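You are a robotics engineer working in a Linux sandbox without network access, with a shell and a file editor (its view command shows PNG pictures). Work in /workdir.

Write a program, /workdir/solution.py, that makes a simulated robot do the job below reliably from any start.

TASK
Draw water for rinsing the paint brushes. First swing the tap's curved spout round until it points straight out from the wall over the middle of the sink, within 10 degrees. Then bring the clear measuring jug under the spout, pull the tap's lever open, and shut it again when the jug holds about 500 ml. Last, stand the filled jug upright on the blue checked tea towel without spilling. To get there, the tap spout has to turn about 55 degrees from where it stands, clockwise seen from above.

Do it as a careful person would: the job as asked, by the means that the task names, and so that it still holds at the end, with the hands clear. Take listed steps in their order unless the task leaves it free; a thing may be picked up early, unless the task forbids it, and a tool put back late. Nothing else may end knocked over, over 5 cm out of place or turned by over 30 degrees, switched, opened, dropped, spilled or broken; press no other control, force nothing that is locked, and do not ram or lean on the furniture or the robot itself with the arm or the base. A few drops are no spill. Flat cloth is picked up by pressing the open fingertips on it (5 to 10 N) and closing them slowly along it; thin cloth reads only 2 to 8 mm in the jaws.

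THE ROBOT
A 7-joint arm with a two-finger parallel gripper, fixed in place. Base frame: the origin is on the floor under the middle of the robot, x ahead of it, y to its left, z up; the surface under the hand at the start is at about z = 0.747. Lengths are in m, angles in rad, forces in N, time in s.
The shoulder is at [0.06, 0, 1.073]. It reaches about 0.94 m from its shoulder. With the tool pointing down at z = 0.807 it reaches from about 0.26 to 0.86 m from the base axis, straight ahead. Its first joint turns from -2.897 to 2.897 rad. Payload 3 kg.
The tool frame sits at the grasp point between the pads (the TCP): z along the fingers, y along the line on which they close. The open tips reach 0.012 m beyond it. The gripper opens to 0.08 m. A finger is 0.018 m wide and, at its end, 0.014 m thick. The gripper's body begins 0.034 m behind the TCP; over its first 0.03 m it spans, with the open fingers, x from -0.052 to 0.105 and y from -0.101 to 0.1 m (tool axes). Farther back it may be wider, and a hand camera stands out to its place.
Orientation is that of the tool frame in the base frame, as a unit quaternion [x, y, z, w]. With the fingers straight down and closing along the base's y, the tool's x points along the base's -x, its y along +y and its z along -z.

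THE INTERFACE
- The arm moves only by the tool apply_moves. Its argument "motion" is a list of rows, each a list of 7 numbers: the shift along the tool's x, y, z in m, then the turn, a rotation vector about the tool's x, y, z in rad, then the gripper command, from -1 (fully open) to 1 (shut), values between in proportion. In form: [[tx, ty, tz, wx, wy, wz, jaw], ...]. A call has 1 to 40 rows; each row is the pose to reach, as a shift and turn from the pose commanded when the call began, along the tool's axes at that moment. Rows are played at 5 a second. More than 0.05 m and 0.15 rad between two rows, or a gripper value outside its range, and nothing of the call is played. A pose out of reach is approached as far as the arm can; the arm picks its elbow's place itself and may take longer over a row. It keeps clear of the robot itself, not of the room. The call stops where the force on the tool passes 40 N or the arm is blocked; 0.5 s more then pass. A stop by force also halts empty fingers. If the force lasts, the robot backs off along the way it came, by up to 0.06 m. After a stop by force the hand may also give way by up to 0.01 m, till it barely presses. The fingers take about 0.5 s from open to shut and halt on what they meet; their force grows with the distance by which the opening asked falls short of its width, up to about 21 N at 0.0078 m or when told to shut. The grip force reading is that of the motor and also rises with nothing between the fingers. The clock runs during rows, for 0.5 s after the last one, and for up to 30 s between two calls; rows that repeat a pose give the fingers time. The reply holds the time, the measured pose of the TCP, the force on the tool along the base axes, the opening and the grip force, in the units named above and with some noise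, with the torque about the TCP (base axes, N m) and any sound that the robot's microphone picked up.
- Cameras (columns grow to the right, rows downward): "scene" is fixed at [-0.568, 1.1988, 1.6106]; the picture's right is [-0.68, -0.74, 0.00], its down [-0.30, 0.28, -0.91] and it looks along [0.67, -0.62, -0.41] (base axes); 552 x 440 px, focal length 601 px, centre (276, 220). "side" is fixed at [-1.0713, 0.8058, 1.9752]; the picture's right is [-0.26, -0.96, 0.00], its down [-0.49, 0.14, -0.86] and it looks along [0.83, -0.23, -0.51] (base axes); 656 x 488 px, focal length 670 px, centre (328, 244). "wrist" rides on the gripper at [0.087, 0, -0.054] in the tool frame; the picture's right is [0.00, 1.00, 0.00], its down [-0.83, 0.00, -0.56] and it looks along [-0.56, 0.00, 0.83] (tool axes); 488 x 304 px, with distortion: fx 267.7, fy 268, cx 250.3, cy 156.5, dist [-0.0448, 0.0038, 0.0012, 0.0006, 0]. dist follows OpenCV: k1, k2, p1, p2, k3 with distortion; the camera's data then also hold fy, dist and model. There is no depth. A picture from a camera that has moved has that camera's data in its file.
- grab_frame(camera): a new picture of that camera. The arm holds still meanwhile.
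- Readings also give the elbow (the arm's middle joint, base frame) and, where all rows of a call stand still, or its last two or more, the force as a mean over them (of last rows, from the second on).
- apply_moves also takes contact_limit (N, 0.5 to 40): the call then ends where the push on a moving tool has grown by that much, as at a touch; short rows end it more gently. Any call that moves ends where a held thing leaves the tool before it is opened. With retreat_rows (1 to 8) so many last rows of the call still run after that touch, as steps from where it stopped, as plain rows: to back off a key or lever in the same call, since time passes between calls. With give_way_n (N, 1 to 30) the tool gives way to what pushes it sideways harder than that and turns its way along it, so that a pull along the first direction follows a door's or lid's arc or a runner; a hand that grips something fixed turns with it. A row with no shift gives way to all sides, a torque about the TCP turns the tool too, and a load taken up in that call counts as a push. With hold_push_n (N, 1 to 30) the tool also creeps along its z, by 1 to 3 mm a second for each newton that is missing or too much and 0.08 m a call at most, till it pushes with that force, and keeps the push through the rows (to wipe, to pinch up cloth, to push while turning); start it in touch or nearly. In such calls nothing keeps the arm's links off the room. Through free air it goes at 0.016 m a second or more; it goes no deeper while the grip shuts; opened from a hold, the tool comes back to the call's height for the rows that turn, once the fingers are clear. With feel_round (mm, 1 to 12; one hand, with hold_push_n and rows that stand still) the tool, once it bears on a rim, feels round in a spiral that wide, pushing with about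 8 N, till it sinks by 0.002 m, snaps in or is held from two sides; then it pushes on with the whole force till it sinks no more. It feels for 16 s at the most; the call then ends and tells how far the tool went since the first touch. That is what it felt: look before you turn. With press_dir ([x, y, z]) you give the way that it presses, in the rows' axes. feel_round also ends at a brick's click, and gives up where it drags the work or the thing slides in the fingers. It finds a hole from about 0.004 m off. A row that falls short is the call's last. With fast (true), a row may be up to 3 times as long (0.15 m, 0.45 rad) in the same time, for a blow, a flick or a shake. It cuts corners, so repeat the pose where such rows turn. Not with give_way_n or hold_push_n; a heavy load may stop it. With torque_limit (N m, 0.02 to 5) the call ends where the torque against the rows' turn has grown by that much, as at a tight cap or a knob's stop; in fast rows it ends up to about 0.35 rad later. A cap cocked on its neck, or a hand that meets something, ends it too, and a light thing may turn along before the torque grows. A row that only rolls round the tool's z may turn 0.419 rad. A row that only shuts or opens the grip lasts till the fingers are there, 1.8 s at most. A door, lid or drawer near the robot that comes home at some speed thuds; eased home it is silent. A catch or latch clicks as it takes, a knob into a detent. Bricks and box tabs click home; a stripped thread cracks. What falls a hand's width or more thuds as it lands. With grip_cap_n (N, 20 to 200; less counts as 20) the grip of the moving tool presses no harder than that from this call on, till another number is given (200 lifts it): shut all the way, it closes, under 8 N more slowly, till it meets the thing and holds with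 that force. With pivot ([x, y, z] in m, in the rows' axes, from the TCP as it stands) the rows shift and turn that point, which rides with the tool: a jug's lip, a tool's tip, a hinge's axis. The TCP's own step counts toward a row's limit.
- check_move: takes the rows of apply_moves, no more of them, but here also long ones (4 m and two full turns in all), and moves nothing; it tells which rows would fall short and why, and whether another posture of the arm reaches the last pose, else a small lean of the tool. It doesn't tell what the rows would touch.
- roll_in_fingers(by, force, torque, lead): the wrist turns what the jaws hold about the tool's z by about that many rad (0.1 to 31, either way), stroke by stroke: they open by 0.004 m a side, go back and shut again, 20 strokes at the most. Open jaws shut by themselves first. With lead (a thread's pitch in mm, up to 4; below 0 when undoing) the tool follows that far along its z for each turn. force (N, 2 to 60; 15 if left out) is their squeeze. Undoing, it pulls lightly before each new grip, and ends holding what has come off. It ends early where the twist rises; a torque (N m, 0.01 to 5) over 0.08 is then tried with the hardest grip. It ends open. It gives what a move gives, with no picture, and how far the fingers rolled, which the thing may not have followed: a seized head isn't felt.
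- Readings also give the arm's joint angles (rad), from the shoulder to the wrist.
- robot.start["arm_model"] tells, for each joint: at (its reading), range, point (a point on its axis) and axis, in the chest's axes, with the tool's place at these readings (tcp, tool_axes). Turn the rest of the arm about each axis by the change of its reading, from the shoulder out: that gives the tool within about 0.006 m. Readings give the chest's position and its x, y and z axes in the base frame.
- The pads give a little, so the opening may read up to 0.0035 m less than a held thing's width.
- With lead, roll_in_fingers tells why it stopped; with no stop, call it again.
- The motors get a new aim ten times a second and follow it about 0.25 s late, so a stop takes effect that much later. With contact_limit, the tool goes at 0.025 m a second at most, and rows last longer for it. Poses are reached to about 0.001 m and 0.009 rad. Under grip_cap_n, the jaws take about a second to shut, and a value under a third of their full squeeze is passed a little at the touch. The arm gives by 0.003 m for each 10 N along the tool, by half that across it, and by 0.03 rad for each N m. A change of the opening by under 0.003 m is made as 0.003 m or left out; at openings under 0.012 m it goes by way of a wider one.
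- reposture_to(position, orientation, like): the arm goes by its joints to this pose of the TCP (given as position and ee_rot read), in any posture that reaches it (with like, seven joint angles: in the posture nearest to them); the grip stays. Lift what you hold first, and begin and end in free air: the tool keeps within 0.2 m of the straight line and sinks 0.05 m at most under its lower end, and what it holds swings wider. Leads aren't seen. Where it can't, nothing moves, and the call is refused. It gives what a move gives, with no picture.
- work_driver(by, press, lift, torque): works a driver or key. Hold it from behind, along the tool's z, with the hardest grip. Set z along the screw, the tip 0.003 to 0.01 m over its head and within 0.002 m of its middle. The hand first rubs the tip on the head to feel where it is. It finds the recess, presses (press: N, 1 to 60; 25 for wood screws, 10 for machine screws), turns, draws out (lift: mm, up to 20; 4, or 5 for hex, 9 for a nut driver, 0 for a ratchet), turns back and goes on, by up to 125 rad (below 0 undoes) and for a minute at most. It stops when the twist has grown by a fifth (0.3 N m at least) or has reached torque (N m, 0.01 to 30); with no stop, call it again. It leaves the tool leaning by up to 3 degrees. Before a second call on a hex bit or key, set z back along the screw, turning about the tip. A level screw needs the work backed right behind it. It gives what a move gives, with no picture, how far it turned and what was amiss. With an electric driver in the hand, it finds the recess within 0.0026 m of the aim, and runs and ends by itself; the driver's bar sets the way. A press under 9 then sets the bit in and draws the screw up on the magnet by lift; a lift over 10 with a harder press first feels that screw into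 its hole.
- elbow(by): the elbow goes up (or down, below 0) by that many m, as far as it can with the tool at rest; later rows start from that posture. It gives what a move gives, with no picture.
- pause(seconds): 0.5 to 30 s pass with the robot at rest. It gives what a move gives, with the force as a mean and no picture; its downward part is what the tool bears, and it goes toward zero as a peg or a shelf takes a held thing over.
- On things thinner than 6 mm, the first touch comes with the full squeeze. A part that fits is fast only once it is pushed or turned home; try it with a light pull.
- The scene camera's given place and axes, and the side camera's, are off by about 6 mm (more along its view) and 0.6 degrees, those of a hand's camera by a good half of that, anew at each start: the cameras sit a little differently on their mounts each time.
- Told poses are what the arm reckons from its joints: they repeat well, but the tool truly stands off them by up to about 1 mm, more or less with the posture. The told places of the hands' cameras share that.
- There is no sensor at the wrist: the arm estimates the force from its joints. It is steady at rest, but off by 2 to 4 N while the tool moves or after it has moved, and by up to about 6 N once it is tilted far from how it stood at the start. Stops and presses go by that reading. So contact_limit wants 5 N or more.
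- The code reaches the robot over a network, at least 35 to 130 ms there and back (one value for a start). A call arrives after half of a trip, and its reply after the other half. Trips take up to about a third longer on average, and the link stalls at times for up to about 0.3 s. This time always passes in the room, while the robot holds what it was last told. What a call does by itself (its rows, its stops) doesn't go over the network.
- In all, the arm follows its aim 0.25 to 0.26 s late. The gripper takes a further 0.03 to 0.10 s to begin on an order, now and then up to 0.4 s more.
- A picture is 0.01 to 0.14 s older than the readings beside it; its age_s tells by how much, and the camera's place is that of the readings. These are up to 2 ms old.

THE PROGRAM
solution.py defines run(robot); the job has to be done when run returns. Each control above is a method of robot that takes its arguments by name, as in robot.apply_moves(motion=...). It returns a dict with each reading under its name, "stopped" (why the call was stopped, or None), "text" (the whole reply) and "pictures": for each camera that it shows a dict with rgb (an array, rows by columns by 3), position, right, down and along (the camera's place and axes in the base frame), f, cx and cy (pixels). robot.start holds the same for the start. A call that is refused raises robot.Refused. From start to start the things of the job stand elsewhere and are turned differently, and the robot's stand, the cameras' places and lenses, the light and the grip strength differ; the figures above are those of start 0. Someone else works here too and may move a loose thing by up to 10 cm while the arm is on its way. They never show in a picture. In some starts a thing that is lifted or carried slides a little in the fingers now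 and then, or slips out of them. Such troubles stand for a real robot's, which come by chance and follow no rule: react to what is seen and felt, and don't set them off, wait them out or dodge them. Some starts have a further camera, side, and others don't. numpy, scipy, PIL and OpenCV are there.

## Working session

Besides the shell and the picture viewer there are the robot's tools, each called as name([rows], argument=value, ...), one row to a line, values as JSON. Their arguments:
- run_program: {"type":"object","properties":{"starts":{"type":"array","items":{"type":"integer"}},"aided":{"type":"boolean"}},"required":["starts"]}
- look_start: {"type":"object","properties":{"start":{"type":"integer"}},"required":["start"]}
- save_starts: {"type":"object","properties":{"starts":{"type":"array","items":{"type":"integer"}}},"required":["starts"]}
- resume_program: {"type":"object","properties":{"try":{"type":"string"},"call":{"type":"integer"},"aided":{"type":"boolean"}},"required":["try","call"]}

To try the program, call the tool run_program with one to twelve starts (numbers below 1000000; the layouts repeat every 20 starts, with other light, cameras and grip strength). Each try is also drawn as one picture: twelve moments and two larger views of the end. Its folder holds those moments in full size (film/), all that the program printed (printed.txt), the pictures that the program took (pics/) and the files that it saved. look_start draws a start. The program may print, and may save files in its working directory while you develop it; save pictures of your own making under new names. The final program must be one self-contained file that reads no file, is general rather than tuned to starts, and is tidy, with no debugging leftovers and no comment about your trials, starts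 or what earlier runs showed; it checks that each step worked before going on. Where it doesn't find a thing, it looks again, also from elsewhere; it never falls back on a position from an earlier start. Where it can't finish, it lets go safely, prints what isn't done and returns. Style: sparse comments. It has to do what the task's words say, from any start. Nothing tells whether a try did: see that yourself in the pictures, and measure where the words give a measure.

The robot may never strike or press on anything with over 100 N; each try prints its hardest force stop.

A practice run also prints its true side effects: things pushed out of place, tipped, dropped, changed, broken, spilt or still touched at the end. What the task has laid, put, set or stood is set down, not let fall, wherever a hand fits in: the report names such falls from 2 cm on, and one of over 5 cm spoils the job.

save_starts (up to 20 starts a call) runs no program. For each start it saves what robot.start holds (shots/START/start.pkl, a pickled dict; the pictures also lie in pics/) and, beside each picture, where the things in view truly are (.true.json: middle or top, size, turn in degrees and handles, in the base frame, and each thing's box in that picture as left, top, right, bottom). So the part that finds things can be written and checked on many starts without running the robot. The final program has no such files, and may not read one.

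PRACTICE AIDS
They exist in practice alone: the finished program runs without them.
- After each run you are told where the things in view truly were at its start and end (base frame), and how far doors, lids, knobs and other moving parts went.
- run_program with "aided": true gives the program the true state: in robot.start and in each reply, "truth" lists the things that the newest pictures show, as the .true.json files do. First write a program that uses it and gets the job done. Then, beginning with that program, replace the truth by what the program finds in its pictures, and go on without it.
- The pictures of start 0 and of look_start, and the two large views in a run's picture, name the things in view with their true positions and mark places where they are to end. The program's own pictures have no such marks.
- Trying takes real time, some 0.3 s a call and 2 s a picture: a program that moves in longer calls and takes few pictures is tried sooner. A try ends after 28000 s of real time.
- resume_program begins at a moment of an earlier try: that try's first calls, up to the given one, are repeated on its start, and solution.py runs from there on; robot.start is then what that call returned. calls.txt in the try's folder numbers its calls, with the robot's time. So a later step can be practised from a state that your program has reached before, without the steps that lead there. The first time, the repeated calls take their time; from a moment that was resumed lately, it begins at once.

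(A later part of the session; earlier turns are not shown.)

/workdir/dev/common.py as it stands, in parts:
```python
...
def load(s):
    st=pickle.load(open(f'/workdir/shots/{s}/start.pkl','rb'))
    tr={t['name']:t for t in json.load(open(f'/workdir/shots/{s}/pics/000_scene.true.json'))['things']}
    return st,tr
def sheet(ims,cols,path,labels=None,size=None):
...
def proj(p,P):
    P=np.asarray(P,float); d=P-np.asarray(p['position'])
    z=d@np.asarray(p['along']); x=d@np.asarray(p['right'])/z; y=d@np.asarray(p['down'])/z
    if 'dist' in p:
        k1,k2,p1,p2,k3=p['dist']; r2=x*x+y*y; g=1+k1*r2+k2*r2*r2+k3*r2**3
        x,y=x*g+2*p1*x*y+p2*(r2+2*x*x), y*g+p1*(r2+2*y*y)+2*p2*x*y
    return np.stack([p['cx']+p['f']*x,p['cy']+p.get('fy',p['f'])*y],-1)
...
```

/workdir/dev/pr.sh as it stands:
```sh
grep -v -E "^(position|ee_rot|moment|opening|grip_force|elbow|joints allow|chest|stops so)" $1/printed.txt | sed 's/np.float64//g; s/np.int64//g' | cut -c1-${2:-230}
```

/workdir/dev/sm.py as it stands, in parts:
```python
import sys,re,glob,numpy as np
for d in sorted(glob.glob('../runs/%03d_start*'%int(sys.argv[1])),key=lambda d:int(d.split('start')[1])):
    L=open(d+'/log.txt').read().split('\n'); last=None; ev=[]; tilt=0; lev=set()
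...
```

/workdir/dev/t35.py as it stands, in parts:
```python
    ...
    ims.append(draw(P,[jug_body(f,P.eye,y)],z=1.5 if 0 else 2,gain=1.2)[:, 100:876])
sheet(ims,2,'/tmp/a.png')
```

run_program(starts=[100,101,102,103,104,105,106,107,108,109,110,111])

```text
start 100: the program ran to its end; ended at 192 s after 126 calls; force stops 0; side effects: none; picture: runs/021_start100/film.png
truly, at the start (base frame, m): tap spout middle [0.67, 0.438, 1.182], turned to 55.0 degrees (shut 0.0, open 60.0); measuring jug middle [0.344, 0.711, 0.982], turned 119.0 degrees; tea towel middle [0.021, 0.655, 0.913], its own corners [[0.22, 0.692, 0.911], [0.215, 0.694, 0.913], [0.211, 0.689, 0.914], [0.208, 0.686, 0.916]], 26% lying open
truly, at the end (base frame, m): tap spout middle [0.602, 0.459, 1.182], turned to 0.4 degrees (shut 0.0, open 60.0); measuring jug middle [0.008, 0.67, 0.986], turned 150.0 degrees; tea towel middle [0.021, 0.655, 0.913], its own corners [[0.22, 0.692, 0.911], [0.215, 0.694, 0.913], [0.211, 0.689, 0.914], [0.208, 0.686, 0.916]], 26% lying open; spray bottle trigger middle [0.194, 0.878, 1.135], turned to -0.0 degrees (shut 0.0, open 20.0); spray bottle middle [0.168, 0.904, 1.045], turned 135.0 degrees
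truly, parts that move: tap spout turns from 0 (shut) to 60 (open) degrees: 55 at the start, 0.4 to 55 on the way, 0.4 at the end; tap lever turns from 0 (shut) to 40 (open) degrees: -0 at the start, -0 to 27.1 on the way, 0 at the end; spray bottle trigger turns from 0 (shut) to 20 (open) degrees: -0 at the start, -0 to -0 on the way, -0 at the end
Done: the jug stands on the towel with 486 ml, the spout is 0 degrees off straight.

start 101: the program ran to its end; ended at 187 s after 125 calls; force stops 0; side effects: none; picture: runs/021_start101/film.png
truly, at the start (base frame, m): tap spout middle [0.67, 0.438, 1.182], turned to 55.0 degrees (shut 0.0, open 60.0); measuring jug middle [0.125, 0.546, 0.982], turned 139.0 degrees; tea towel middle [0.021, 0.655, 0.913], its own corners [[0.22, 0.692, 0.911], [0.215, 0.694, 0.913], [0.211, 0.689, 0.914], [0.208, 0.686, 0.916]], 26% lying open
truly, at the end (base frame, m): tap spout middle [0.601, 0.459, 1.182], turned to 0.3 degrees (shut 0.0, open 60.0); measuring jug middle [0.007, 0.669, 0.986], turned 150.0 degrees; tea towel middle [0.021, 0.655, 0.913], its own corners [[0.22, 0.692, 0.911], [0.215, 0.694, 0.913], [0.211, 0.689, 0.914], [0.208, 0.686, 0.916]], 26% lying open; spray bottle trigger middle [0.194, 0.878, 1.135], turned to -0.0 degrees (shut 0.0, open 20.0); spray bottle middle [0.168, 0.904, 1.045], turned 135.0 degrees
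truly, parts that move: tap spout turns from 0 (shut) to 60 (open) degrees: 55 at the start, 0.3 to 55 on the way, 0.3 at the end; tap lever turns from 0 (shut) to 40 (open) degrees: -0 at the start, -0 to 27.9 on the way, -0 at the end; spray bottle trigger turns from 0 (shut) to 20 (open) degrees: -0 at the start, -0 to -0 on the way, -0 at the end
Done: the jug stands on the towel with 502 ml, the spout is 0 degrees off straight.

start 102: the program ran to its end; ended at 179 s after 130 calls; force stops 0; side effects: none; picture: runs/021_start102/film.png
truly, at the start (base frame, m): tap spout middle [0.67, 0.438, 1.182], turned to 55.0 degrees (shut 0.0, open 60.0); measuring jug middle [0.315, 0.687, 0.982], turned -167.0 degrees; tea towel middle [0.021, 0.655, 0.913], its own corners [[0.22, 0.692, 0.911], [0.215, 0.694, 0.913], [0.211, 0.689, 0.914], [0.208, 0.686, 0.916]], 26% lying open
truly, at the end (base frame, m): tap spout middle [0.601, 0.46, 1.182], turned to -0.1 degrees (shut 0.0, open 60.0); measuring jug middle [0.008, 0.653, 0.986], turned -143.0 degrees; tea towel middle [0.021, 0.655, 0.913], its own corners [[0.22, 0.692, 0.911], [0.215, 0.694, 0.913], [0.211, 0.689, 0.914], [0.208, 0.686, 0.916]], 26% lying open; spray bottle trigger middle [0.194, 0.878, 1.135], turned to -0.0 degrees (shut 0.0, open 20.0); spray bottle middle [0.168, 0.904, 1.045], turned 135.0 degrees
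truly, parts that move: tap spout turns from 0 (shut) to 60 (open) degrees: 55 at the start, -0.1 to 55 on the way, -0.1 at the end; tap lever turns from 0 (shut) to 40 (open) degrees: -0 at the start, -0 to 27.1 on the way, -0 at the end; spray bottle trigger turns from 0 (shut) to 20 (open) degrees: -0 at the start, -0 to -0 on the way, -0 at the end
Done: the jug stands on the towel with 494 ml, the spout is 0 degrees off straight.

start 103: the program ran to its end; ended at 179 s after 123 calls; force stops 0; side effects: none; picture: runs/021_start103/film.png
truly, at the start (base frame, m): tap spout middle [0.634, 0.473, 1.182], turned to 55.0 degrees (shut 0.0, open 60.0); measuring jug middle [0.133, 0.537, 0.982], turned 28.0 degrees; tea towel middle [-0.014, 0.69, 0.913], its own corners [[0.184, 0.728, 0.911], [0.18, 0.73, 0.913], [0.176, 0.724, 0.914], [0.172, 0.721, 0.916]], 26% lying open
truly, at the end (base frame, m): tap spout middle [0.566, 0.494, 1.182], turned to 0.6 degrees (shut 0.0, open 60.0); measuring jug middle [-0.005, 0.706, 0.986], turned 40.0 degrees; tea towel middle [-0.014, 0.69, 0.913], its own corners [[0.184, 0.728, 0.911], [0.18, 0.73, 0.913], [0.176, 0.724, 0.914], [0.172, 0.721, 0.916]], 26% lying open; spray bottle trigger middle [0.159, 0.913, 1.135], turned to -0.0 degrees (shut 0.0, open 20.0); spray bottle middle [0.133, 0.939, 1.045], turned 135.0 degrees
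truly, parts that move: tap spout turns from 0 (shut) to 60 (open) degrees: 55 at the start, 0.6 to 55 on the way, 0.6 at the end; tap lever turns from 0 (shut) to 40 (open) degrees: -0 at the start, -0 to 28.9 on the way, -0 at the end; spray bottle trigger turns from 0 (shut) to 20 (open) degrees: -0 at the start, -0 to -0 on the way, -0 at the end
Done: the jug stands on the towel with 492 ml, the spout is 1 degrees off straight.

start 104: the program ran to its end; ended at 183 s after 129 calls; force stops 0; side effects: none; picture: runs/021_start104/film.png
truly, at the start (base frame, m): tap spout middle [0.705, 0.403, 1.182], turned to 55.0 degrees (shut 0.0, open 60.0); measuring jug middle [0.345, 0.654, 0.982], turned 138.0 degrees; tea towel middle [0.056, 0.62, 0.913], its own corners [[0.255, 0.657, 0.911], [0.25, 0.659, 0.913], [0.247, 0.654, 0.914], [0.243, 0.65, 0.916]], 26% lying open
truly, at the end (base frame, m): tap spout middle [0.637, 0.424, 1.182], turned to 0.2 degrees (shut 0.0, open 60.0); measuring jug middle [0.038, 0.628, 0.986], turned 165.0 degrees; tea towel middle [0.056, 0.62, 0.913], its own corners [[0.255, 0.657, 0.911], [0.25, 0.659, 0.913], [0.247, 0.654, 0.914], [0.243, 0.65, 0.916]], 26% lying open; spray bottle trigger middle [0.23, 0.842, 1.135], turned to -0.0 degrees (shut 0.0, open 20.0); spray bottle middle [0.204, 0.868, 1.045], turned 135.0 degrees
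truly, parts that move: tap spout turns from 0 (shut) to 60 (open) degrees: 55 at the start, 0.2 to 55 on the way, 0.2 at the end; tap lever turns from 0 (shut) to 40 (open) degrees: -0 at the start, -0 to 27.6 on the way, -0 at the end; spray bottle trigger turns from 0 (shut) to 20 (open) degrees: -0 at the start, -0 to -0 on the way, -0 at the end
Done: the jug stands on the towel with 496 ml, the spout is 0 degrees off straight.

start 105: the program ran to its end; ended at 193 s after 132 calls; force stops 0; side effects: none; picture: runs/021_start105/film.png
truly, at the start (base frame, m): tap spout middle [0.67, 0.438, 1.182], turned to 55.0 degrees (shut 0.0, open 60.0); measuring jug middle [0.347, 0.73, 0.982], turned 59.0 degrees; tea towel middle [0.021, 0.655, 0.913], its own corners [[0.22, 0.692, 0.911], [0.215, 0.694, 0.913], [0.211, 0.689, 0.914], [0.208, 0.686, 0.916]], 26% lying open
truly, at the end (base frame, m): tap spout middle [0.601, 0.46, 1.182], turned to -0.4 degrees (shut 0.0, open 60.0); measuring jug middle [0.028, 0.675, 0.986], turned 45.0 degrees; tea towel middle [0.021, 0.655, 0.913], its own corners [[0.22, 0.692, 0.911], [0.215, 0.694, 0.913], [0.211, 0.689, 0.914], [0.208, 0.686, 0.916]], 26% lying open; spray bottle trigger middle [0.194, 0.878, 1.135], turned to -0.0 degrees (shut 0.0, open 20.0); spray bottle middle [0.168, 0.904, 1.045], turned 135.0 degrees
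truly, parts that move: tap spout turns from 0 (shut) to 60 (open) degrees: 55 at the start, -0.4 to 55 on the way, -0.4 at the end; tap lever turns from 0 (shut) to 40 (open) degrees: -0 at the start, -0 to 28 on the way, -0 at the end; spray bottle trigger turns from 0 (shut) to 20 (open) degrees: -0 at the start, -0 to -0 on the way, -0 at the end
Done: the jug stands on the towel with 492 ml, the spout is 0 degrees off straight.

start 106: the program ran to its end; ended at 181 s after 120 calls; force stops 0; side effects: none; picture: runs/021_start106/film.png
truly, at the start (base frame, m): tap spout middle [0.705, 0.403, 1.182], turned to 55.0 degrees (shut 0.0, open 60.0); measuring jug middle [0.225, 0.508, 0.982], turned -62.0 degrees; tea towel middle [0.056, 0.62, 0.913], its own corners [[0.255, 0.657, 0.911], [0.25, 0.659, 0.913], [0.247, 0.654, 0.914], [0.243, 0.65, 0.916]], 26% lying open
truly, at the end (base frame, m): tap spout middle [0.637, 0.424, 1.182], turned to 0.2 degrees (shut 0.0, open 60.0); measuring jug middle [0.064, 0.616, 0.986], turned -41.0 degrees; tea towel middle [0.056, 0.62, 0.913], its own corners [[0.255, 0.657, 0.911], [0.25, 0.659, 0.913], [0.247, 0.654, 0.914], [0.243, 0.65, 0.916]], 26% lying open; spray bottle trigger middle [0.23, 0.842, 1.135], turned to -0.0 degrees (shut 0.0, open 20.0); spray bottle middle [0.204, 0.868, 1.045], turned 135.0 degrees
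truly, parts that move: tap spout turns from 0 (shut) to 60 (open) degrees: 55 at the start, 0.2 to 55 on the way, 0.2 at the end; tap lever turns from 0 (shut) to 40 (open) degrees: -0 at the start, -0 to 28.7 on the way, -0 at the end; spray bottle trigger turns from 0 (shut) to 20 (open) degrees: -0 at the start, -0 to -0 on the way, -0 at the end
Done: the jug stands on the towel with 502 ml, the spout is 0 degrees off straight.

start 107: the program ran to its end; ended at 180 s after 125 calls; force stops 0; side effects: none; picture: runs/021_start107/film.png
truly, at the start (base frame, m): tap spout middle [0.733, -0.214, 1.182], turned to 55.0 degrees (shut 0.0, open 60.0); measuring jug middle [0.505, 0.232, 0.982], turned 107.0 degrees; tea towel middle [0.428, 0.398, 0.913], its own corners [[0.595, 0.284, 0.911], [0.593, 0.289, 0.913], [0.586, 0.288, 0.914], [0.582, 0.288, 0.916]], 26% lying open
truly, at the end (base frame, m): tap spout middle [0.7, -0.15, 1.182], turned to -0.1 degrees (shut 0.0, open 60.0); measuring jug middle [0.425, 0.415, 0.986], turned 127.0 degrees; tea towel middle [0.428, 0.398, 0.913], its own corners [[0.595, 0.284, 0.911], [0.593, 0.289, 0.913], [0.586, 0.288, 0.914], [0.582, 0.288, 0.916]], 26% lying open; spray bottle trigger middle [0.708, 0.433, 1.135], turned to -0.0 degrees (shut 0.0, open 20.0); spray bottle middle [0.708, 0.47, 1.045], turned 90.0 degrees
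truly, parts that move: tap spout turns from 0 (shut) to 60 (open) degrees: 55 at the start, -0.1 to 55 on the way, -0.1 at the end; tap lever turns from 0 (shut) to 40 (open) degrees: -0 at the start, -0 to 27.7 on the way, -0 at the end; spray bottle trigger turns from 0 (shut) to 20 (open) degrees: -0 at the start, -0 to -0 on the way, -0 at the end
Done: the jug stands on the towel with 492 ml, the spout is 0 degrees off straight.

start 108: the program ran to its end; ended at 221 s after 140 calls; force stops 0; side effects: none; picture: runs/021_start108/film.png
truly, at the start (base frame, m): tap spout middle [0.67, 0.509, 1.182], turned to 55.0 degrees (shut 0.0, open 60.0); measuring jug middle [0.389, 0.814, 0.982], turned -12.0 degrees; tea towel middle [0.021, 0.726, 0.913], its own corners [[0.22, 0.763, 0.911], [0.215, 0.765, 0.913], [0.211, 0.76, 0.914], [0.208, 0.756, 0.916]], 26% lying open
truly, at the end (base frame, m): tap spout middle [0.601, 0.53, 1.182], turned to 0.0 degrees (shut 0.0, open 60.0); measuring jug middle [0.028, 0.742, 0.986], turned 40.0 degrees; tea towel middle [0.021, 0.726, 0.913], its own corners [[0.22, 0.763, 0.911], [0.215, 0.765, 0.913], [0.211, 0.76, 0.914], [0.208, 0.756, 0.916]], 26% lying open; spray bottle trigger middle [0.194, 0.948, 1.135], turned to -0.0 degrees (shut 0.0, open 20.0); spray bottle middle [0.168, 0.974, 1.045], turned 135.0 degrees
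truly, parts that move: tap spout turns from 0 (shut) to 60 (open) degrees: 55 at the start, 0 to 55 on the way, 0 at the end; tap lever turns from 0 (shut) to 40 (open) degrees: -0 at the start, -0 to 28.2 on the way, -0 at the end; spray bottle trigger turns from 0 (shut) to 20 (open) degrees: -0 at the start, -0 to -0 on the way, -0 at the end
Done: the jug stands on the towel with 496 ml, the spout is 0 degrees off straight.

start 109: the program ran to its end; ended at 220 s after 143 calls; force stops 0; side effects: none; picture: runs/021_start109/film.png
truly, at the start (base frame, m): tap spout middle [0.733, -0.214, 1.182], turned to 55.0 degrees (shut 0.0, open 60.0); measuring jug middle [0.642, 0.223, 0.982], turned 105.0 degrees; tea towel middle [0.428, 0.398, 0.913], its own corners [[0.595, 0.284, 0.911], [0.593, 0.289, 0.913], [0.586, 0.288, 0.914], [0.582, 0.288, 0.916]], 26% lying open
truly, at the end (base frame, m): tap spout middle [0.7, -0.15, 1.182], turned to 0.4 degrees (shut 0.0, open 60.0); measuring jug middle [0.421, 0.414, 0.986], turned 135.0 degrees; tea towel middle [0.428, 0.398, 0.913], its own corners [[0.595, 0.284, 0.911], [0.593, 0.289, 0.913], [0.586, 0.288, 0.914], [0.582, 0.288, 0.916]], 26% lying open; spray bottle trigger middle [0.708, 0.433, 1.135], turned to -0.0 degrees (shut 0.0, open 20.0); spray bottle middle [0.708, 0.47, 1.045], turned 90.0 degrees
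truly, parts that move: tap spout turns from 0 (shut) to 60 (open) degrees: 55 at the start, 0.3 to 55 on the way, 0.4 at the end; tap lever turns from 0 (shut) to 40 (open) degrees: -0 at the start, -0 to 27.9 on the way, -0 at the end; spray bottle trigger turns from 0 (shut) to 20 (open) degrees: -0 at the start, -0 to -0 on the way, -0 at the end
Done: the jug stands on the towel with 502 ml, the spout is 0 degrees off straight.

start 110: the program ran to its end; ended at 245 s after 166 calls; force stops 0; side effects: none; picture: runs/021_start110/film.png
truly, at the start (base frame, m): tap spout middle [0.634, 0.473, 1.182], turned to 55.0 degrees (shut 0.0, open 60.0); measuring jug middle [0.329, 0.808, 0.982], turned -159.0 degrees; tea towel middle [-0.014, 0.69, 0.913], its own corners [[0.184, 0.728, 0.911], [0.18, 0.73, 0.913], [0.176, 0.724, 0.914], [0.172, 0.721, 0.916]], 26% lying open
truly, at the end (base frame, m): tap spout middle [0.565, 0.495, 1.182], turned to -0.5 degrees (shut 0.0, open 60.0); measuring jug middle [-0.03, 0.694, 0.986], turned -160.0 degrees; tea towel middle [-0.014, 0.69, 0.913], its own corners [[0.184, 0.728, 0.911], [0.18, 0.73, 0.913], [0.176, 0.724, 0.914], [0.172, 0.721, 0.916]], 26% lying open; spray bottle trigger middle [0.159, 0.913, 1.135], turned to -0.0 degrees (shut 0.0, open 20.0); spray bottle middle [0.133, 0.939, 1.045], turned 135.0 degrees
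truly, parts that move: tap spout turns from 0 (shut) to 60 (open) degrees: 55 at the start, -0.5 to 55 on the way, -0.5 at the end; tap lever turns from 0 (shut) to 40 (open) degrees: -0 at the start, -0 to 27.8 on the way, -0 at the end; spray bottle trigger turns from 0 (shut) to 20 (open) degrees: -0 at the start, -0 to -0 on the way, -0 at the end
Done: the jug stands on the towel with 498 ml, the spout is 0 degrees off straight.

start 111: the program ran to its end; ended at 227 s after 140 calls; force stops 0; side effects: none; picture: runs/021_start111/film.png
truly, at the start (base frame, m): tap spout middle [0.67, 0.509, 1.182], turned to 55.0 degrees (shut 0.0, open 60.0); measuring jug middle [0.282, 0.812, 0.982], turned -8.0 degrees; tea towel middle [0.021, 0.726, 0.913], its own corners [[0.22, 0.763, 0.911], [0.215, 0.765, 0.913], [0.211, 0.76, 0.914], [0.208, 0.756, 0.916]], 26% lying open
truly, at the end (base frame, m): tap spout middle [0.601, 0.53, 1.182], turned to 0.3 degrees (shut 0.0, open 60.0); measuring jug middle [0.036, 0.735, 0.986], turned 15.0 degrees; tea towel middle [0.021, 0.726, 0.913], its own corners [[0.22, 0.763, 0.911], [0.215, 0.765, 0.913], [0.211, 0.76, 0.914], [0.208, 0.756, 0.916]], 26% lying open; spray bottle trigger middle [0.194, 0.948, 1.135], turned to -0.0 degrees (shut 0.0, open 20.0); spray bottle middle [0.168, 0.974, 1.045], turned 135.0 degrees
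truly, parts that move: tap spout turns from 0 (shut) to 60 (open) degrees: 55 at the start, 0.3 to 55 on the way, 0.3 at the end; tap lever turns from 0 (shut) to 40 (open) degrees: -0 at the start, -0 to 28.6 on the way, -0 at the end; spray bottle trigger turns from 0 (shut) to 20 (open) degrees: -0 at the start, -0 to -0 on the way, -0 at the end
Done: the jug stands on the towel with 492 ml, the spout is 0 degrees off straight.
```

```bash
cd /workdir/dev; ls ../runs/021_start100/film | tail -5; cat > v1.py <<'EOF'
from common import *
import sys
ims=[];lab=[]
for d in sorted(glob.glob('../runs/%03d_start*'%int(sys.argv[1]))):
    calls=[l.split() for l in open(d+'/calls.txt')]
    fs=sorted(glob.glob(d+'/pics/*_wrist.json')); J=[json.load(open(f)) for f in fs]
    # last picture from the low watching pose
    k=[i for i,j in enumerate(J) if j['position'][2]<0.97 and -0.62<j['along'][2]<-0.5][-1]
    im=np.array(Image.open(fs[k].replace('.json','.png')).convert('RGB'))[::-1,::-1][50:250,150:330].astype(np.float32)
    lo,hi=np.percentile(im,[1,99]); im=np.clip((im-lo)/(hi-lo),0,1)**.8*255
    ims.append(cv2.resize(im.astype(np.uint8),None,fx=2.2,fy=2.2,interpolation=cv2.INTER_CUBIC)); lab.append(d.split('start')[1]+' '+open(d+'/printed.txt').read().split('with ')[-1][:6])
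sheet(ims,4,'/tmp/a.png',lab)
EOF
python3 v1.py 21
```

```text
07_109s.png
08_123s.png
09_152s.png
10_169s.png
11_192s.png
```

View /tmp/a.png

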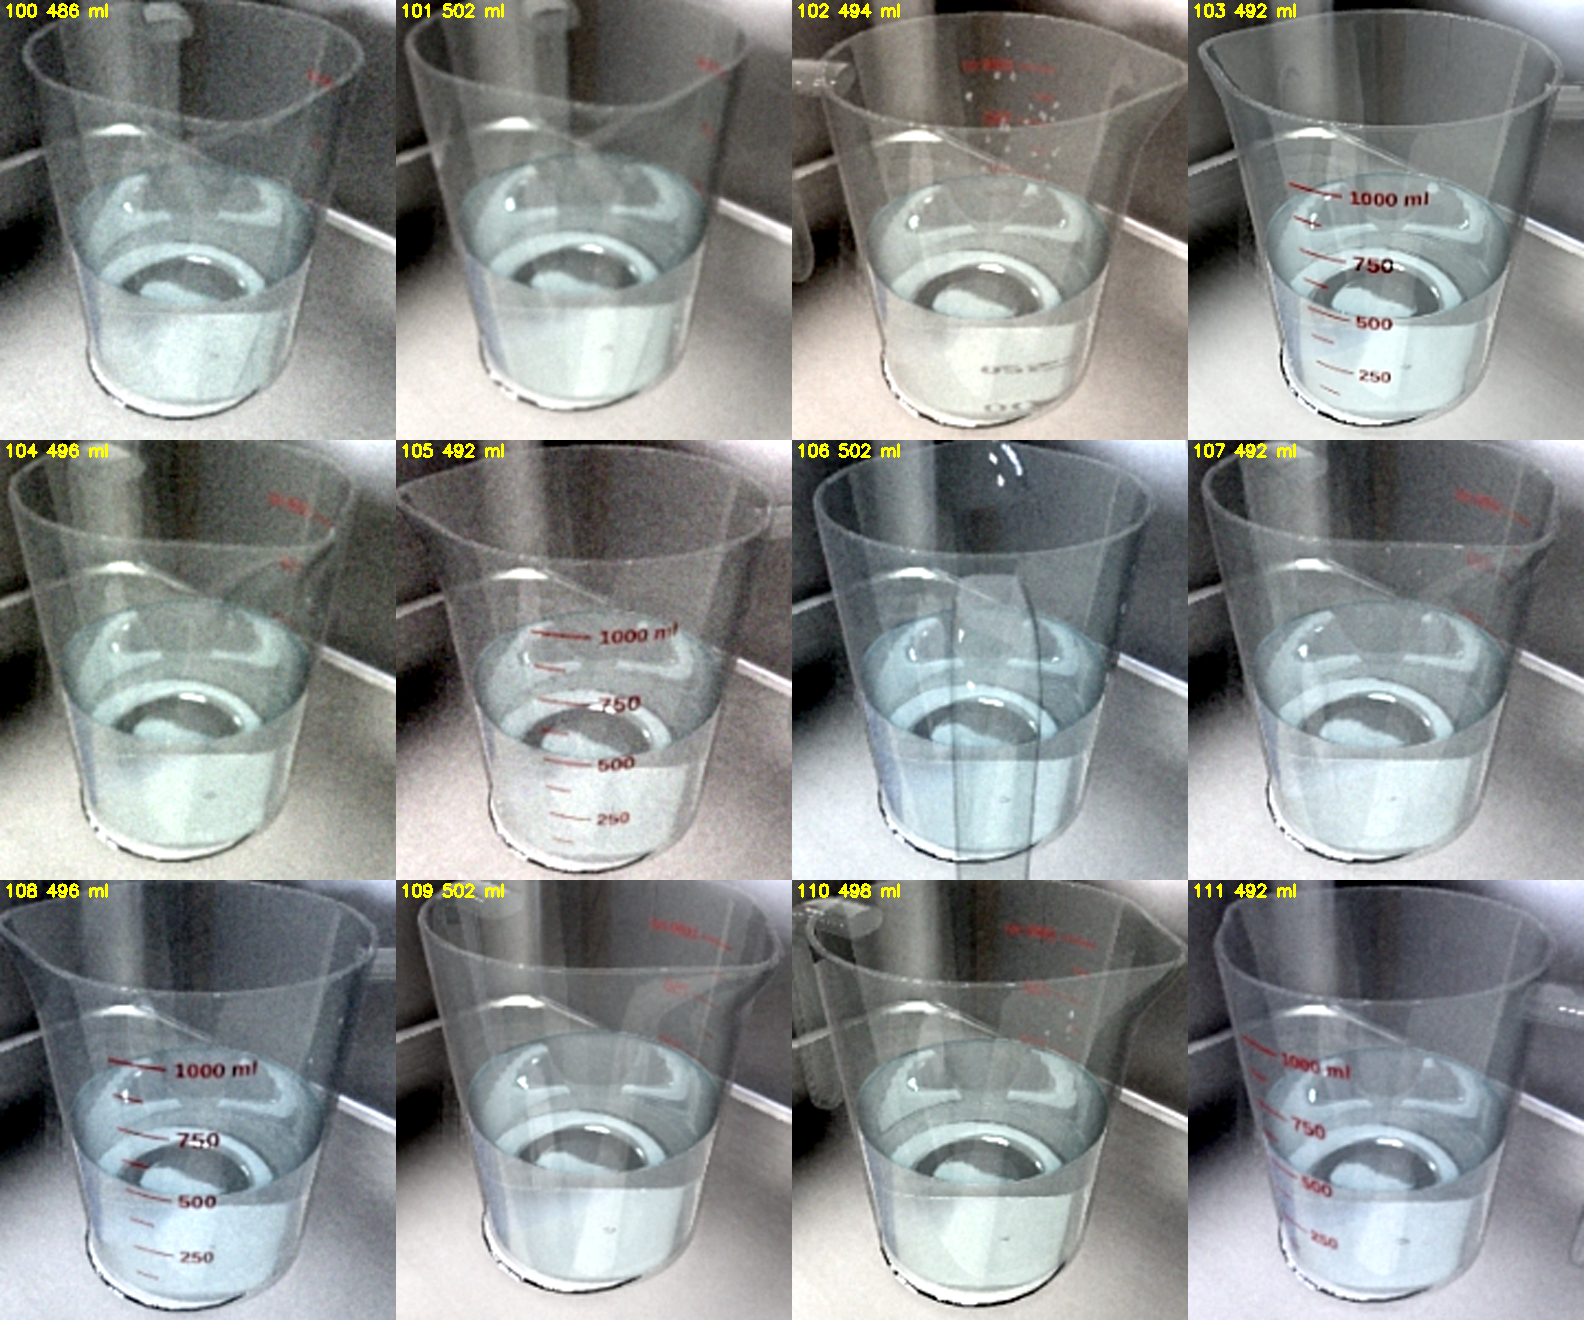

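run_program(starts=[112,113,114,115,116,117,118,119,5203,7346,91430,24691])

```text
start 112: the program ran to its end; ended at 182 s after 126 calls; force stops 0; side effects: none; picture: runs/022_start112/film.png
truly, at the start (base frame, m): tap spout middle [0.833, -0.163, 1.182], turned to 55.0 degrees (shut 0.0, open 60.0); measuring jug middle [0.726, 0.325, 0.982], turned 177.0 degrees; tea towel middle [0.528, 0.449, 0.913], its own corners [[0.694, 0.335, 0.911], [0.693, 0.339, 0.913], [0.686, 0.338, 0.914], [0.681, 0.338, 0.916]], 26% lying open
truly, at the end (base frame, m): tap spout middle [0.8, -0.099, 1.182], turned to -0.3 degrees (shut 0.0, open 60.0); measuring jug middle [0.516, 0.455, 0.986], turned -177.0 degrees; tea towel middle [0.528, 0.449, 0.913], its own corners [[0.694, 0.335, 0.911], [0.693, 0.339, 0.913], [0.686, 0.338, 0.914], [0.681, 0.338, 0.916]], 26% lying open; spray bottle trigger middle [0.808, 0.484, 1.135], turned to -0.0 degrees (shut 0.0, open 20.0); spray bottle middle [0.808, 0.52, 1.045], turned 90.0 degrees
truly, parts that move: tap spout turns from 0 (shut) to 60 (open) degrees: 55 at the start, -0.3 to 55 on the way, -0.3 at the end; tap lever turns from 0 (shut) to 40 (open) degrees: -0 at the start, -0 to 27.7 on the way, -0 at the end; spray bottle trigger turns from 0 (shut) to 20 (open) degrees: -0 at the start, -0 to -0 on the way, -0 at the end
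Done: the jug stands on the towel with 490 ml, the spout is 0 degrees off straight.

start 113: the program ran to its end; ended at 184 s after 121 calls; force stops 0; side effects: none; picture: runs/022_start113/film.png
truly, at the start (base frame, m): tap spout middle [0.67, 0.438, 1.182], turned to 55.0 degrees (shut 0.0, open 60.0); measuring jug middle [0.363, 0.752, 0.982], turned 121.0 degrees; tea towel middle [0.021, 0.655, 0.913], its own corners [[0.22, 0.692, 0.911], [0.215, 0.694, 0.913], [0.211, 0.689, 0.914], [0.208, 0.686, 0.916]], 26% lying open
truly, at the end (base frame, m): tap spout middle [0.602, 0.459, 1.182], turned to 0.7 degrees (shut 0.0, open 60.0); measuring jug middle [0.011, 0.67, 0.986], turned 150.0 degrees; tea towel middle [0.021, 0.655, 0.913], its own corners [[0.22, 0.692, 0.911], [0.215, 0.694, 0.913], [0.211, 0.689, 0.914], [0.208, 0.686, 0.916]], 26% lying open; spray bottle trigger middle [0.194, 0.878, 1.135], turned to -0.0 degrees (shut 0.0, open 20.0); spray bottle middle [0.168, 0.904, 1.045], turned 135.0 degrees
truly, parts that move: tap spout turns from 0 (shut) to 60 (open) degrees: 55 at the start, 0.7 to 55 on the way, 0.7 at the end; tap lever turns from 0 (shut) to 40 (open) degrees: -0 at the start, -0 to 27.8 on the way, -0 at the end; spray bottle trigger turns from 0 (shut) to 20 (open) degrees: -0 at the start, -0 to -0 on the way, -0 at the end
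Done: the jug stands on the towel with 490 ml, the spout is 2 degrees off straight.

start 114: the program ran to its end; ended at 187 s after 133 calls; force stops 0; side effects: none; picture: runs/022_start114/film.png
truly, at the start (base frame, m): tap spout middle [0.733, -0.164, 1.182], turned to 55.0 degrees (shut 0.0, open 60.0); measuring jug middle [0.523, 0.272, 0.982], turned 152.0 degrees; tea towel middle [0.428, 0.448, 0.913], its own corners [[0.595, 0.334, 0.911], [0.593, 0.339, 0.913], [0.586, 0.338, 0.914], [0.582, 0.338, 0.916]], 26% lying open
truly, at the end (base frame, m): tap spout middle [0.7, -0.102, 1.182], turned to 1.1 degrees (shut 0.0, open 60.0); measuring jug middle [0.419, 0.452, 0.986], turned 174.0 degrees; tea towel middle [0.428, 0.448, 0.913], its own corners [[0.595, 0.334, 0.911], [0.593, 0.339, 0.913], [0.586, 0.338, 0.914], [0.582, 0.338, 0.916]], 26% lying open; spray bottle trigger middle [0.708, 0.483, 1.135], turned to -0.0 degrees (shut 0.0, open 20.0); spray bottle middle [0.708, 0.52, 1.045], turned 90.0 degrees
truly, parts that move: tap spout turns from 0 (shut) to 60 (open) degrees: 55 at the start, 1.1 to 55 on the way, 1.1 at the end; tap lever turns from 0 (shut) to 40 (open) degrees: -0 at the start, -0 to 27.4 on the way, -0 at the end; spray bottle trigger turns from 0 (shut) to 20 (open) degrees: -0 at the start, -0 to -0 on the way, -0 at the end
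Done: the jug stands on the towel with 514 ml, the spout is 0 degrees off straight.

start 115: the program ran to its end; ended at 184 s after 127 calls; force stops 0; side effects: none; picture: runs/022_start115/film.png
truly, at the start (base frame, m): tap spout middle [0.634, 0.473, 1.182], turned to 55.0 degrees (shut 0.0, open 60.0); measuring jug middle [0.287, 0.733, 0.982], turned -92.0 degrees; tea towel middle [-0.014, 0.69, 0.913], its own corners [[0.184, 0.728, 0.911], [0.18, 0.73, 0.913], [0.176, 0.724, 0.914], [0.172, 0.721, 0.916]], 26% lying open
truly, at the end (base frame, m): tap spout middle [0.566, 0.495, 1.182], turned to 0.3 degrees (shut 0.0, open 60.0); measuring jug middle [-0.003, 0.69, 0.986], turned -39.0 degrees; tea towel middle [-0.014, 0.69, 0.913], its own corners [[0.184, 0.728, 0.911], [0.18, 0.73, 0.913], [0.176, 0.724, 0.914], [0.172, 0.721, 0.916]], 26% lying open; spray bottle trigger middle [0.159, 0.913, 1.135], turned to -0.0 degrees (shut 0.0, open 20.0); spray bottle middle [0.133, 0.939, 1.045], turned 135.0 degrees
truly, parts that move: tap spout turns from 0 (shut) to 60 (open) degrees: 55 at the start, 0.3 to 55 on the way, 0.3 at the end; tap lever turns from 0 (shut) to 40 (open) degrees: -0 at the start, -0 to 27.2 on the way, -0 at the end; spray bottle trigger turns from 0 (shut) to 20 (open) degrees: -0 at the start, -0 to -0 on the way, -0 at the end
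Done: the jug stands on the towel with 494 ml, the spout is 1 degrees off straight.

start 116: the program ran to its end; ended at 190 s after 127 calls; force stops 0; side effects: none; picture: runs/022_start116/film.png
truly, at the start (base frame, m): tap spout middle [0.74, 0.438, 1.182], turned to 55.0 degrees (shut 0.0, open 60.0); measuring jug middle [0.35, 0.75, 0.982], turned 105.0 degrees; tea towel middle [0.092, 0.655, 0.913], its own corners [[0.29, 0.692, 0.911], [0.286, 0.694, 0.913], [0.282, 0.689, 0.914], [0.278, 0.686, 0.916]], 26% lying open
truly, at the end (base frame, m): tap spout middle [0.672, 0.46, 1.182], turned to 0.1 degrees (shut 0.0, open 60.0); measuring jug middle [0.077, 0.67, 0.986], turned 142.0 degrees; tea towel middle [0.092, 0.655, 0.913], its own corners [[0.29, 0.692, 0.911], [0.286, 0.694, 0.913], [0.282, 0.689, 0.914], [0.278, 0.686, 0.916]], 26% lying open; spray bottle trigger middle [0.265, 0.878, 1.135], turned to -0.0 degrees (shut 0.0, open 20.0); spray bottle middle [0.239, 0.904, 1.045], turned 135.0 degrees
truly, parts that move: tap spout turns from 0 (shut) to 60 (open) degrees: 55 at the start, 0.1 to 55 on the way, 0.1 at the end; tap lever turns from 0 (shut) to 40 (open) degrees: -0 at the start, -0 to 27.8 on the way, -0 at the end; spray bottle trigger turns from 0 (shut) to 20 (open) degrees: -0 at the start, -0 to -0 on the way, -0 at the end
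Done: the jug stands on the towel with 507 ml, the spout is 0 degrees off straight.

start 117: the program ran to its end; ended at 194 s after 125 calls; force stops 0; side effects: none; picture: runs/022_start117/film.png
truly, at the start (base frame, m): tap spout middle [0.733, -0.114, 1.182], turned to 55.0 degrees (shut 0.0, open 60.0); measuring jug middle [0.747, 0.371, 0.982], turned -127.0 degrees; tea towel middle [0.428, 0.498, 0.913], its own corners [[0.595, 0.384, 0.911], [0.593, 0.389, 0.913], [0.586, 0.388, 0.914], [0.582, 0.388, 0.916]], 26% lying open
truly, at the end (base frame, m): tap spout middle [0.7, -0.05, 1.182], turned to 0.3 degrees (shut 0.0, open 60.0); measuring jug middle [0.434, 0.492, 0.986], turned -73.0 degrees; tea towel middle [0.428, 0.498, 0.913], its own corners [[0.595, 0.384, 0.911], [0.593, 0.389, 0.913], [0.586, 0.388, 0.914], [0.582, 0.388, 0.916]], 26% lying open; spray bottle trigger middle [0.708, 0.533, 1.135], turned to -0.0 degrees (shut 0.0, open 20.0); spray bottle middle [0.708, 0.57, 1.045], turned 90.0 degrees
truly, parts that move: tap spout turns from 0 (shut) to 60 (open) degrees: 55 at the start, 0.3 to 55 on the way, 0.3 at the end; tap lever turns from 0 (shut) to 40 (open) degrees: -0 at the start, -0 to 27.9 on the way, -0 at the end; spray bottle trigger turns from 0 (shut) to 20 (open) degrees: -0 at the start, -0 to -0 on the way, -0 at the end
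Done: the jug stands on the towel with 502 ml, the spout is 0 degrees off straight.

start 118: the program ran to its end; ended at 184 s after 118 calls; force stops 0; side effects: none; picture: runs/022_start118/film.png
truly, at the start (base frame, m): tap spout middle [0.67, 0.438, 1.182], turned to 55.0 degrees (shut 0.0, open 60.0); measuring jug middle [0.258, 0.74, 0.982], turned -38.0 degrees; tea towel middle [0.021, 0.655, 0.913], its own corners [[0.22, 0.692, 0.911], [0.215, 0.694, 0.913], [0.211, 0.689, 0.914], [0.208, 0.686, 0.916]], 26% lying open
truly, at the end (base frame, m): tap spout middle [0.602, 0.459, 1.182], turned to 0.4 degrees (shut 0.0, open 60.0); measuring jug middle [0.034, 0.656, 0.986], turned -17.0 degrees; tea towel middle [0.021, 0.655, 0.913], its own corners [[0.22, 0.692, 0.911], [0.215, 0.694, 0.913], [0.211, 0.689, 0.914], [0.208, 0.686, 0.916]], 26% lying open; spray bottle trigger middle [0.194, 0.878, 1.135], turned to -0.0 degrees (shut 0.0, open 20.0); spray bottle middle [0.168, 0.904, 1.045], turned 135.0 degrees
truly, parts that move: tap spout turns from 0 (shut) to 60 (open) degrees: 55 at the start, 0.4 to 55 on the way, 0.4 at the end; tap lever turns from 0 (shut) to 40 (open) degrees: -0 at the start, -0 to 29.2 on the way, -0 at the end; spray bottle trigger turns from 0 (shut) to 20 (open) degrees: -0 at the start, -0 to -0 on the way, -0 at the end
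Done: the jug stands on the towel with 484 ml, the spout is 0 degrees off straight.

start 119: the program ran to its end; ended at 223 s after 141 calls; force stops 0; side effects: none; picture: runs/022_start119/film.png
truly, at the start (base frame, m): tap spout middle [0.67, 0.438, 1.182], turned to 55.0 degrees (shut 0.0, open 60.0); measuring jug middle [0.372, 0.743, 0.982], turned 126.0 degrees; tea towel middle [0.021, 0.655, 0.913], its own corners [[0.22, 0.692, 0.911], [0.215, 0.694, 0.913], [0.211, 0.689, 0.914], [0.208, 0.686, 0.916]], 26% lying open
truly, at the end (base frame, m): tap spout middle [0.602, 0.459, 1.182], turned to 0.9 degrees (shut 0.0, open 60.0); measuring jug middle [0.416, 0.334, 0.812], turned 104.0 degrees; tea towel middle [0.021, 0.655, 0.913], its own corners [[0.22, 0.692, 0.911], [0.215, 0.694, 0.913], [0.211, 0.689, 0.914], [0.208, 0.686, 0.916]], 26% lying open; plug middle [0.518, 0.645, 0.926], turned -45.0 degrees; tap lever middle [0.698, 0.473, 0.982], turned to -0.0 degrees (shut 0.0, open 40.0)
truly, parts that move: tap spout turns from 0 (shut) to 60 (open) degrees: 55 at the start, 0.9 to 55 on the way, 0.9 at the end; tap lever turns from 0 (shut) to 40 (open) degrees: -0 at the start, -0 to 28 on the way, -0 at the end; spray bottle trigger turns from 0 (shut) to 20 (open) degrees: -0 at the start, -0 to -0 on the way, -0 at the end
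Stopped: the arm cannot get to a place to look from. Not done: standing the jug on the towel, the last check.

start 5203: the program ran to its end; ended at 184 s after 119 calls; force stops 0; side effects: none; picture: runs/022_start5203/film.png
truly, at the start (base frame, m): tap spout middle [0.634, 0.473, 1.182], turned to 55.0 degrees (shut 0.0, open 60.0); measuring jug middle [0.133, 0.537, 0.982], turned 28.0 degrees; tea towel middle [-0.014, 0.69, 0.913], its own corners [[0.184, 0.728, 0.911], [0.18, 0.73, 0.913], [0.176, 0.724, 0.914], [0.172, 0.721, 0.916]], 26% lying open
truly, at the end (base frame, m): tap spout middle [0.566, 0.494, 1.182], turned to 0.6 degrees (shut 0.0, open 60.0); measuring jug middle [-0.007, 0.704, 0.986], turned 40.0 degrees; tea towel middle [-0.014, 0.69, 0.913], its own corners [[0.184, 0.728, 0.911], [0.18, 0.73, 0.913], [0.176, 0.724, 0.914], [0.172, 0.721, 0.916]], 26% lying open; spray bottle middle [0.133, 0.939, 1.045], turned 135.0 degrees
truly, parts that move: tap spout turns from 0 (shut) to 60 (open) degrees: 55 at the start, 0.6 to 55 on the way, 0.6 at the end; tap lever turns from 0 (shut) to 40 (open) degrees: -0 at the start, -0 to 28.5 on the way, -0 at the end; spray bottle trigger turns from 0 (shut) to 20 (open) degrees: -0 at the start, -0 to -0 on the way, -0 at the end
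Done: the jug stands on the towel with 505 ml, the spout is 1 degrees off straight.

start 7346: the program ran to its end; ended at 189 s after 125 calls; force stops 0; side effects: none; picture: runs/022_start7346/film.png
truly, at the start (base frame, m): tap spout middle [0.705, 0.403, 1.182], turned to 55.0 degrees (shut 0.0, open 60.0); measuring jug middle [0.225, 0.508, 0.982], turned -62.0 degrees; tea towel middle [0.056, 0.62, 0.913], its own corners [[0.255, 0.657, 0.911], [0.25, 0.659, 0.913], [0.247, 0.654, 0.914], [0.243, 0.65, 0.916]], 26% lying open
truly, at the end (base frame, m): tap spout middle [0.637, 0.424, 1.182], turned to 0.3 degrees (shut 0.0, open 60.0); measuring jug middle [0.065, 0.614, 0.986], turned -47.0 degrees; tea towel middle [0.056, 0.62, 0.913], its own corners [[0.255, 0.657, 0.911], [0.25, 0.659, 0.913], [0.247, 0.654, 0.914], [0.243, 0.65, 0.916]], 26% lying open; spray bottle trigger middle [0.23, 0.842, 1.135], turned to -0.0 degrees (shut 0.0, open 20.0); spray bottle middle [0.204, 0.868, 1.045], turned 135.0 degrees
truly, parts that move: tap spout turns from 0 (shut) to 60 (open) degrees: 55 at the start, 0.3 to 55 on the way, 0.3 at the end; tap lever turns from 0 (shut) to 40 (open) degrees: -0 at the start, -0 to 28 on the way, -0 at the end; spray bottle trigger turns from 0 (shut) to 20 (open) degrees: -0 at the start, -0 to -0 on the way, -0 at the end
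Done: the jug stands on the towel with 496 ml, the spout is 0 degrees off straight.

start 91430: the program ran to its end; ended at 285 s after 184 calls; force stops 0; side effects: none; picture: runs/022_start91430/film.png
truly, at the start (base frame, m): tap spout middle [0.634, 0.473, 1.182], turned to 55.0 degrees (shut 0.0, open 60.0); measuring jug middle [0.329, 0.808, 0.982], turned -159.0 degrees; tea towel middle [-0.014, 0.69, 0.913], its own corners [[0.184, 0.728, 0.911], [0.18, 0.73, 0.913], [0.176, 0.724, 0.914], [0.172, 0.721, 0.916]], 26% lying open
truly, at the end (base frame, m): tap spout middle [0.566, 0.495, 1.182], turned to 0.1 degrees (shut 0.0, open 60.0); measuring jug middle [-0.029, 0.704, 0.986], turned 157.0 degrees; tea towel middle [-0.014, 0.69, 0.913], its own corners [[0.184, 0.728, 0.911], [0.18, 0.73, 0.913], [0.176, 0.724, 0.914], [0.172, 0.721, 0.916]], 26% lying open; spray bottle trigger middle [0.159, 0.913, 1.135], turned to -0.0 degrees (shut 0.0, open 20.0); spray bottle middle [0.133, 0.939, 1.045], turned 135.0 degrees
truly, parts that move: tap spout turns from 0 (shut) to 60 (open) degrees: 55 at the start, 0.1 to 55 on the way, 0.1 at the end; tap lever turns from 0 (shut) to 40 (open) degrees: -0 at the start, -0 to 27.3 on the way, -0 at the end; spray bottle trigger turns from 0 (shut) to 20 (open) degrees: -0 at the start, -0 to -0 on the way, -0 at the end
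Done: the jug stands on the towel with 502 ml, the spout is 0 degrees off straight.

start 24691: the program ran to its end; ended at 190 s after 127 calls; force stops 0; side effects: none; picture: runs/022_start24691/film.png
truly, at the start (base frame, m): tap spout middle [0.67, 0.509, 1.182], turned to 55.0 degrees (shut 0.0, open 60.0); measuring jug middle [0.282, 0.812, 0.982], turned -8.0 degrees; tea towel middle [0.021, 0.726, 0.913], its own corners [[0.22, 0.763, 0.911], [0.215, 0.765, 0.913], [0.211, 0.76, 0.914], [0.208, 0.756, 0.916]], 26% lying open
truly, at the end (base frame, m): tap spout middle [0.601, 0.53, 1.182], turned to 0.3 degrees (shut 0.0, open 60.0); measuring jug middle [0.036, 0.737, 0.986], turned 14.0 degrees; tea towel middle [0.021, 0.726, 0.913], its own corners [[0.22, 0.763, 0.911], [0.215, 0.765, 0.913], [0.211, 0.76, 0.914], [0.208, 0.756, 0.916]], 26% lying open; spray bottle trigger middle [0.194, 0.948, 1.135], turned to -0.0 degrees (shut 0.0, open 20.0); spray bottle middle [0.168, 0.974, 1.045], turned 135.0 degrees
truly, parts that move: tap spout turns from 0 (shut) to 60 (open) degrees: 55 at the start, 0.3 to 55 on the way, 0.3 at the end; tap lever turns from 0 (shut) to 40 (open) degrees: -0 at the start, -0 to 27.5 on the way, -0 at the end; spray bottle trigger turns from 0 (shut) to 20 (open) degrees: -0 at the start, -0 to -0 on the way, -0 at the end
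Done: the jug stands on the towel with 482 ml, the spout is 0 degrees off straight.
```

```bash
cd /workdir; ls; ls runs | tail -20; ls runs/022_start119; cat runs/022_start119/printed.txt; wc solution.py; md5sum solution.py
```

```text
dev
pics
runs
shots
solution.py
start0
021_start104
021_start105
021_start106
021_start107
021_start108
021_start109
021_start110
021_start111
022_start112
022_start113
022_start114
022_start115
022_start116
022_start117
022_start118
022_start119
022_start24691
022_start5203
022_start7346
022_start91430
calls.txt
film
film.png
pics
printed.txt
solution.py
Stopped: the arm cannot get to a place to look from. Not done: standing the jug on the towel, the last check.
 1197  6474 54949 solution.py
4d5696cde3b058919a4c173d9a1a8519  solution.py
```

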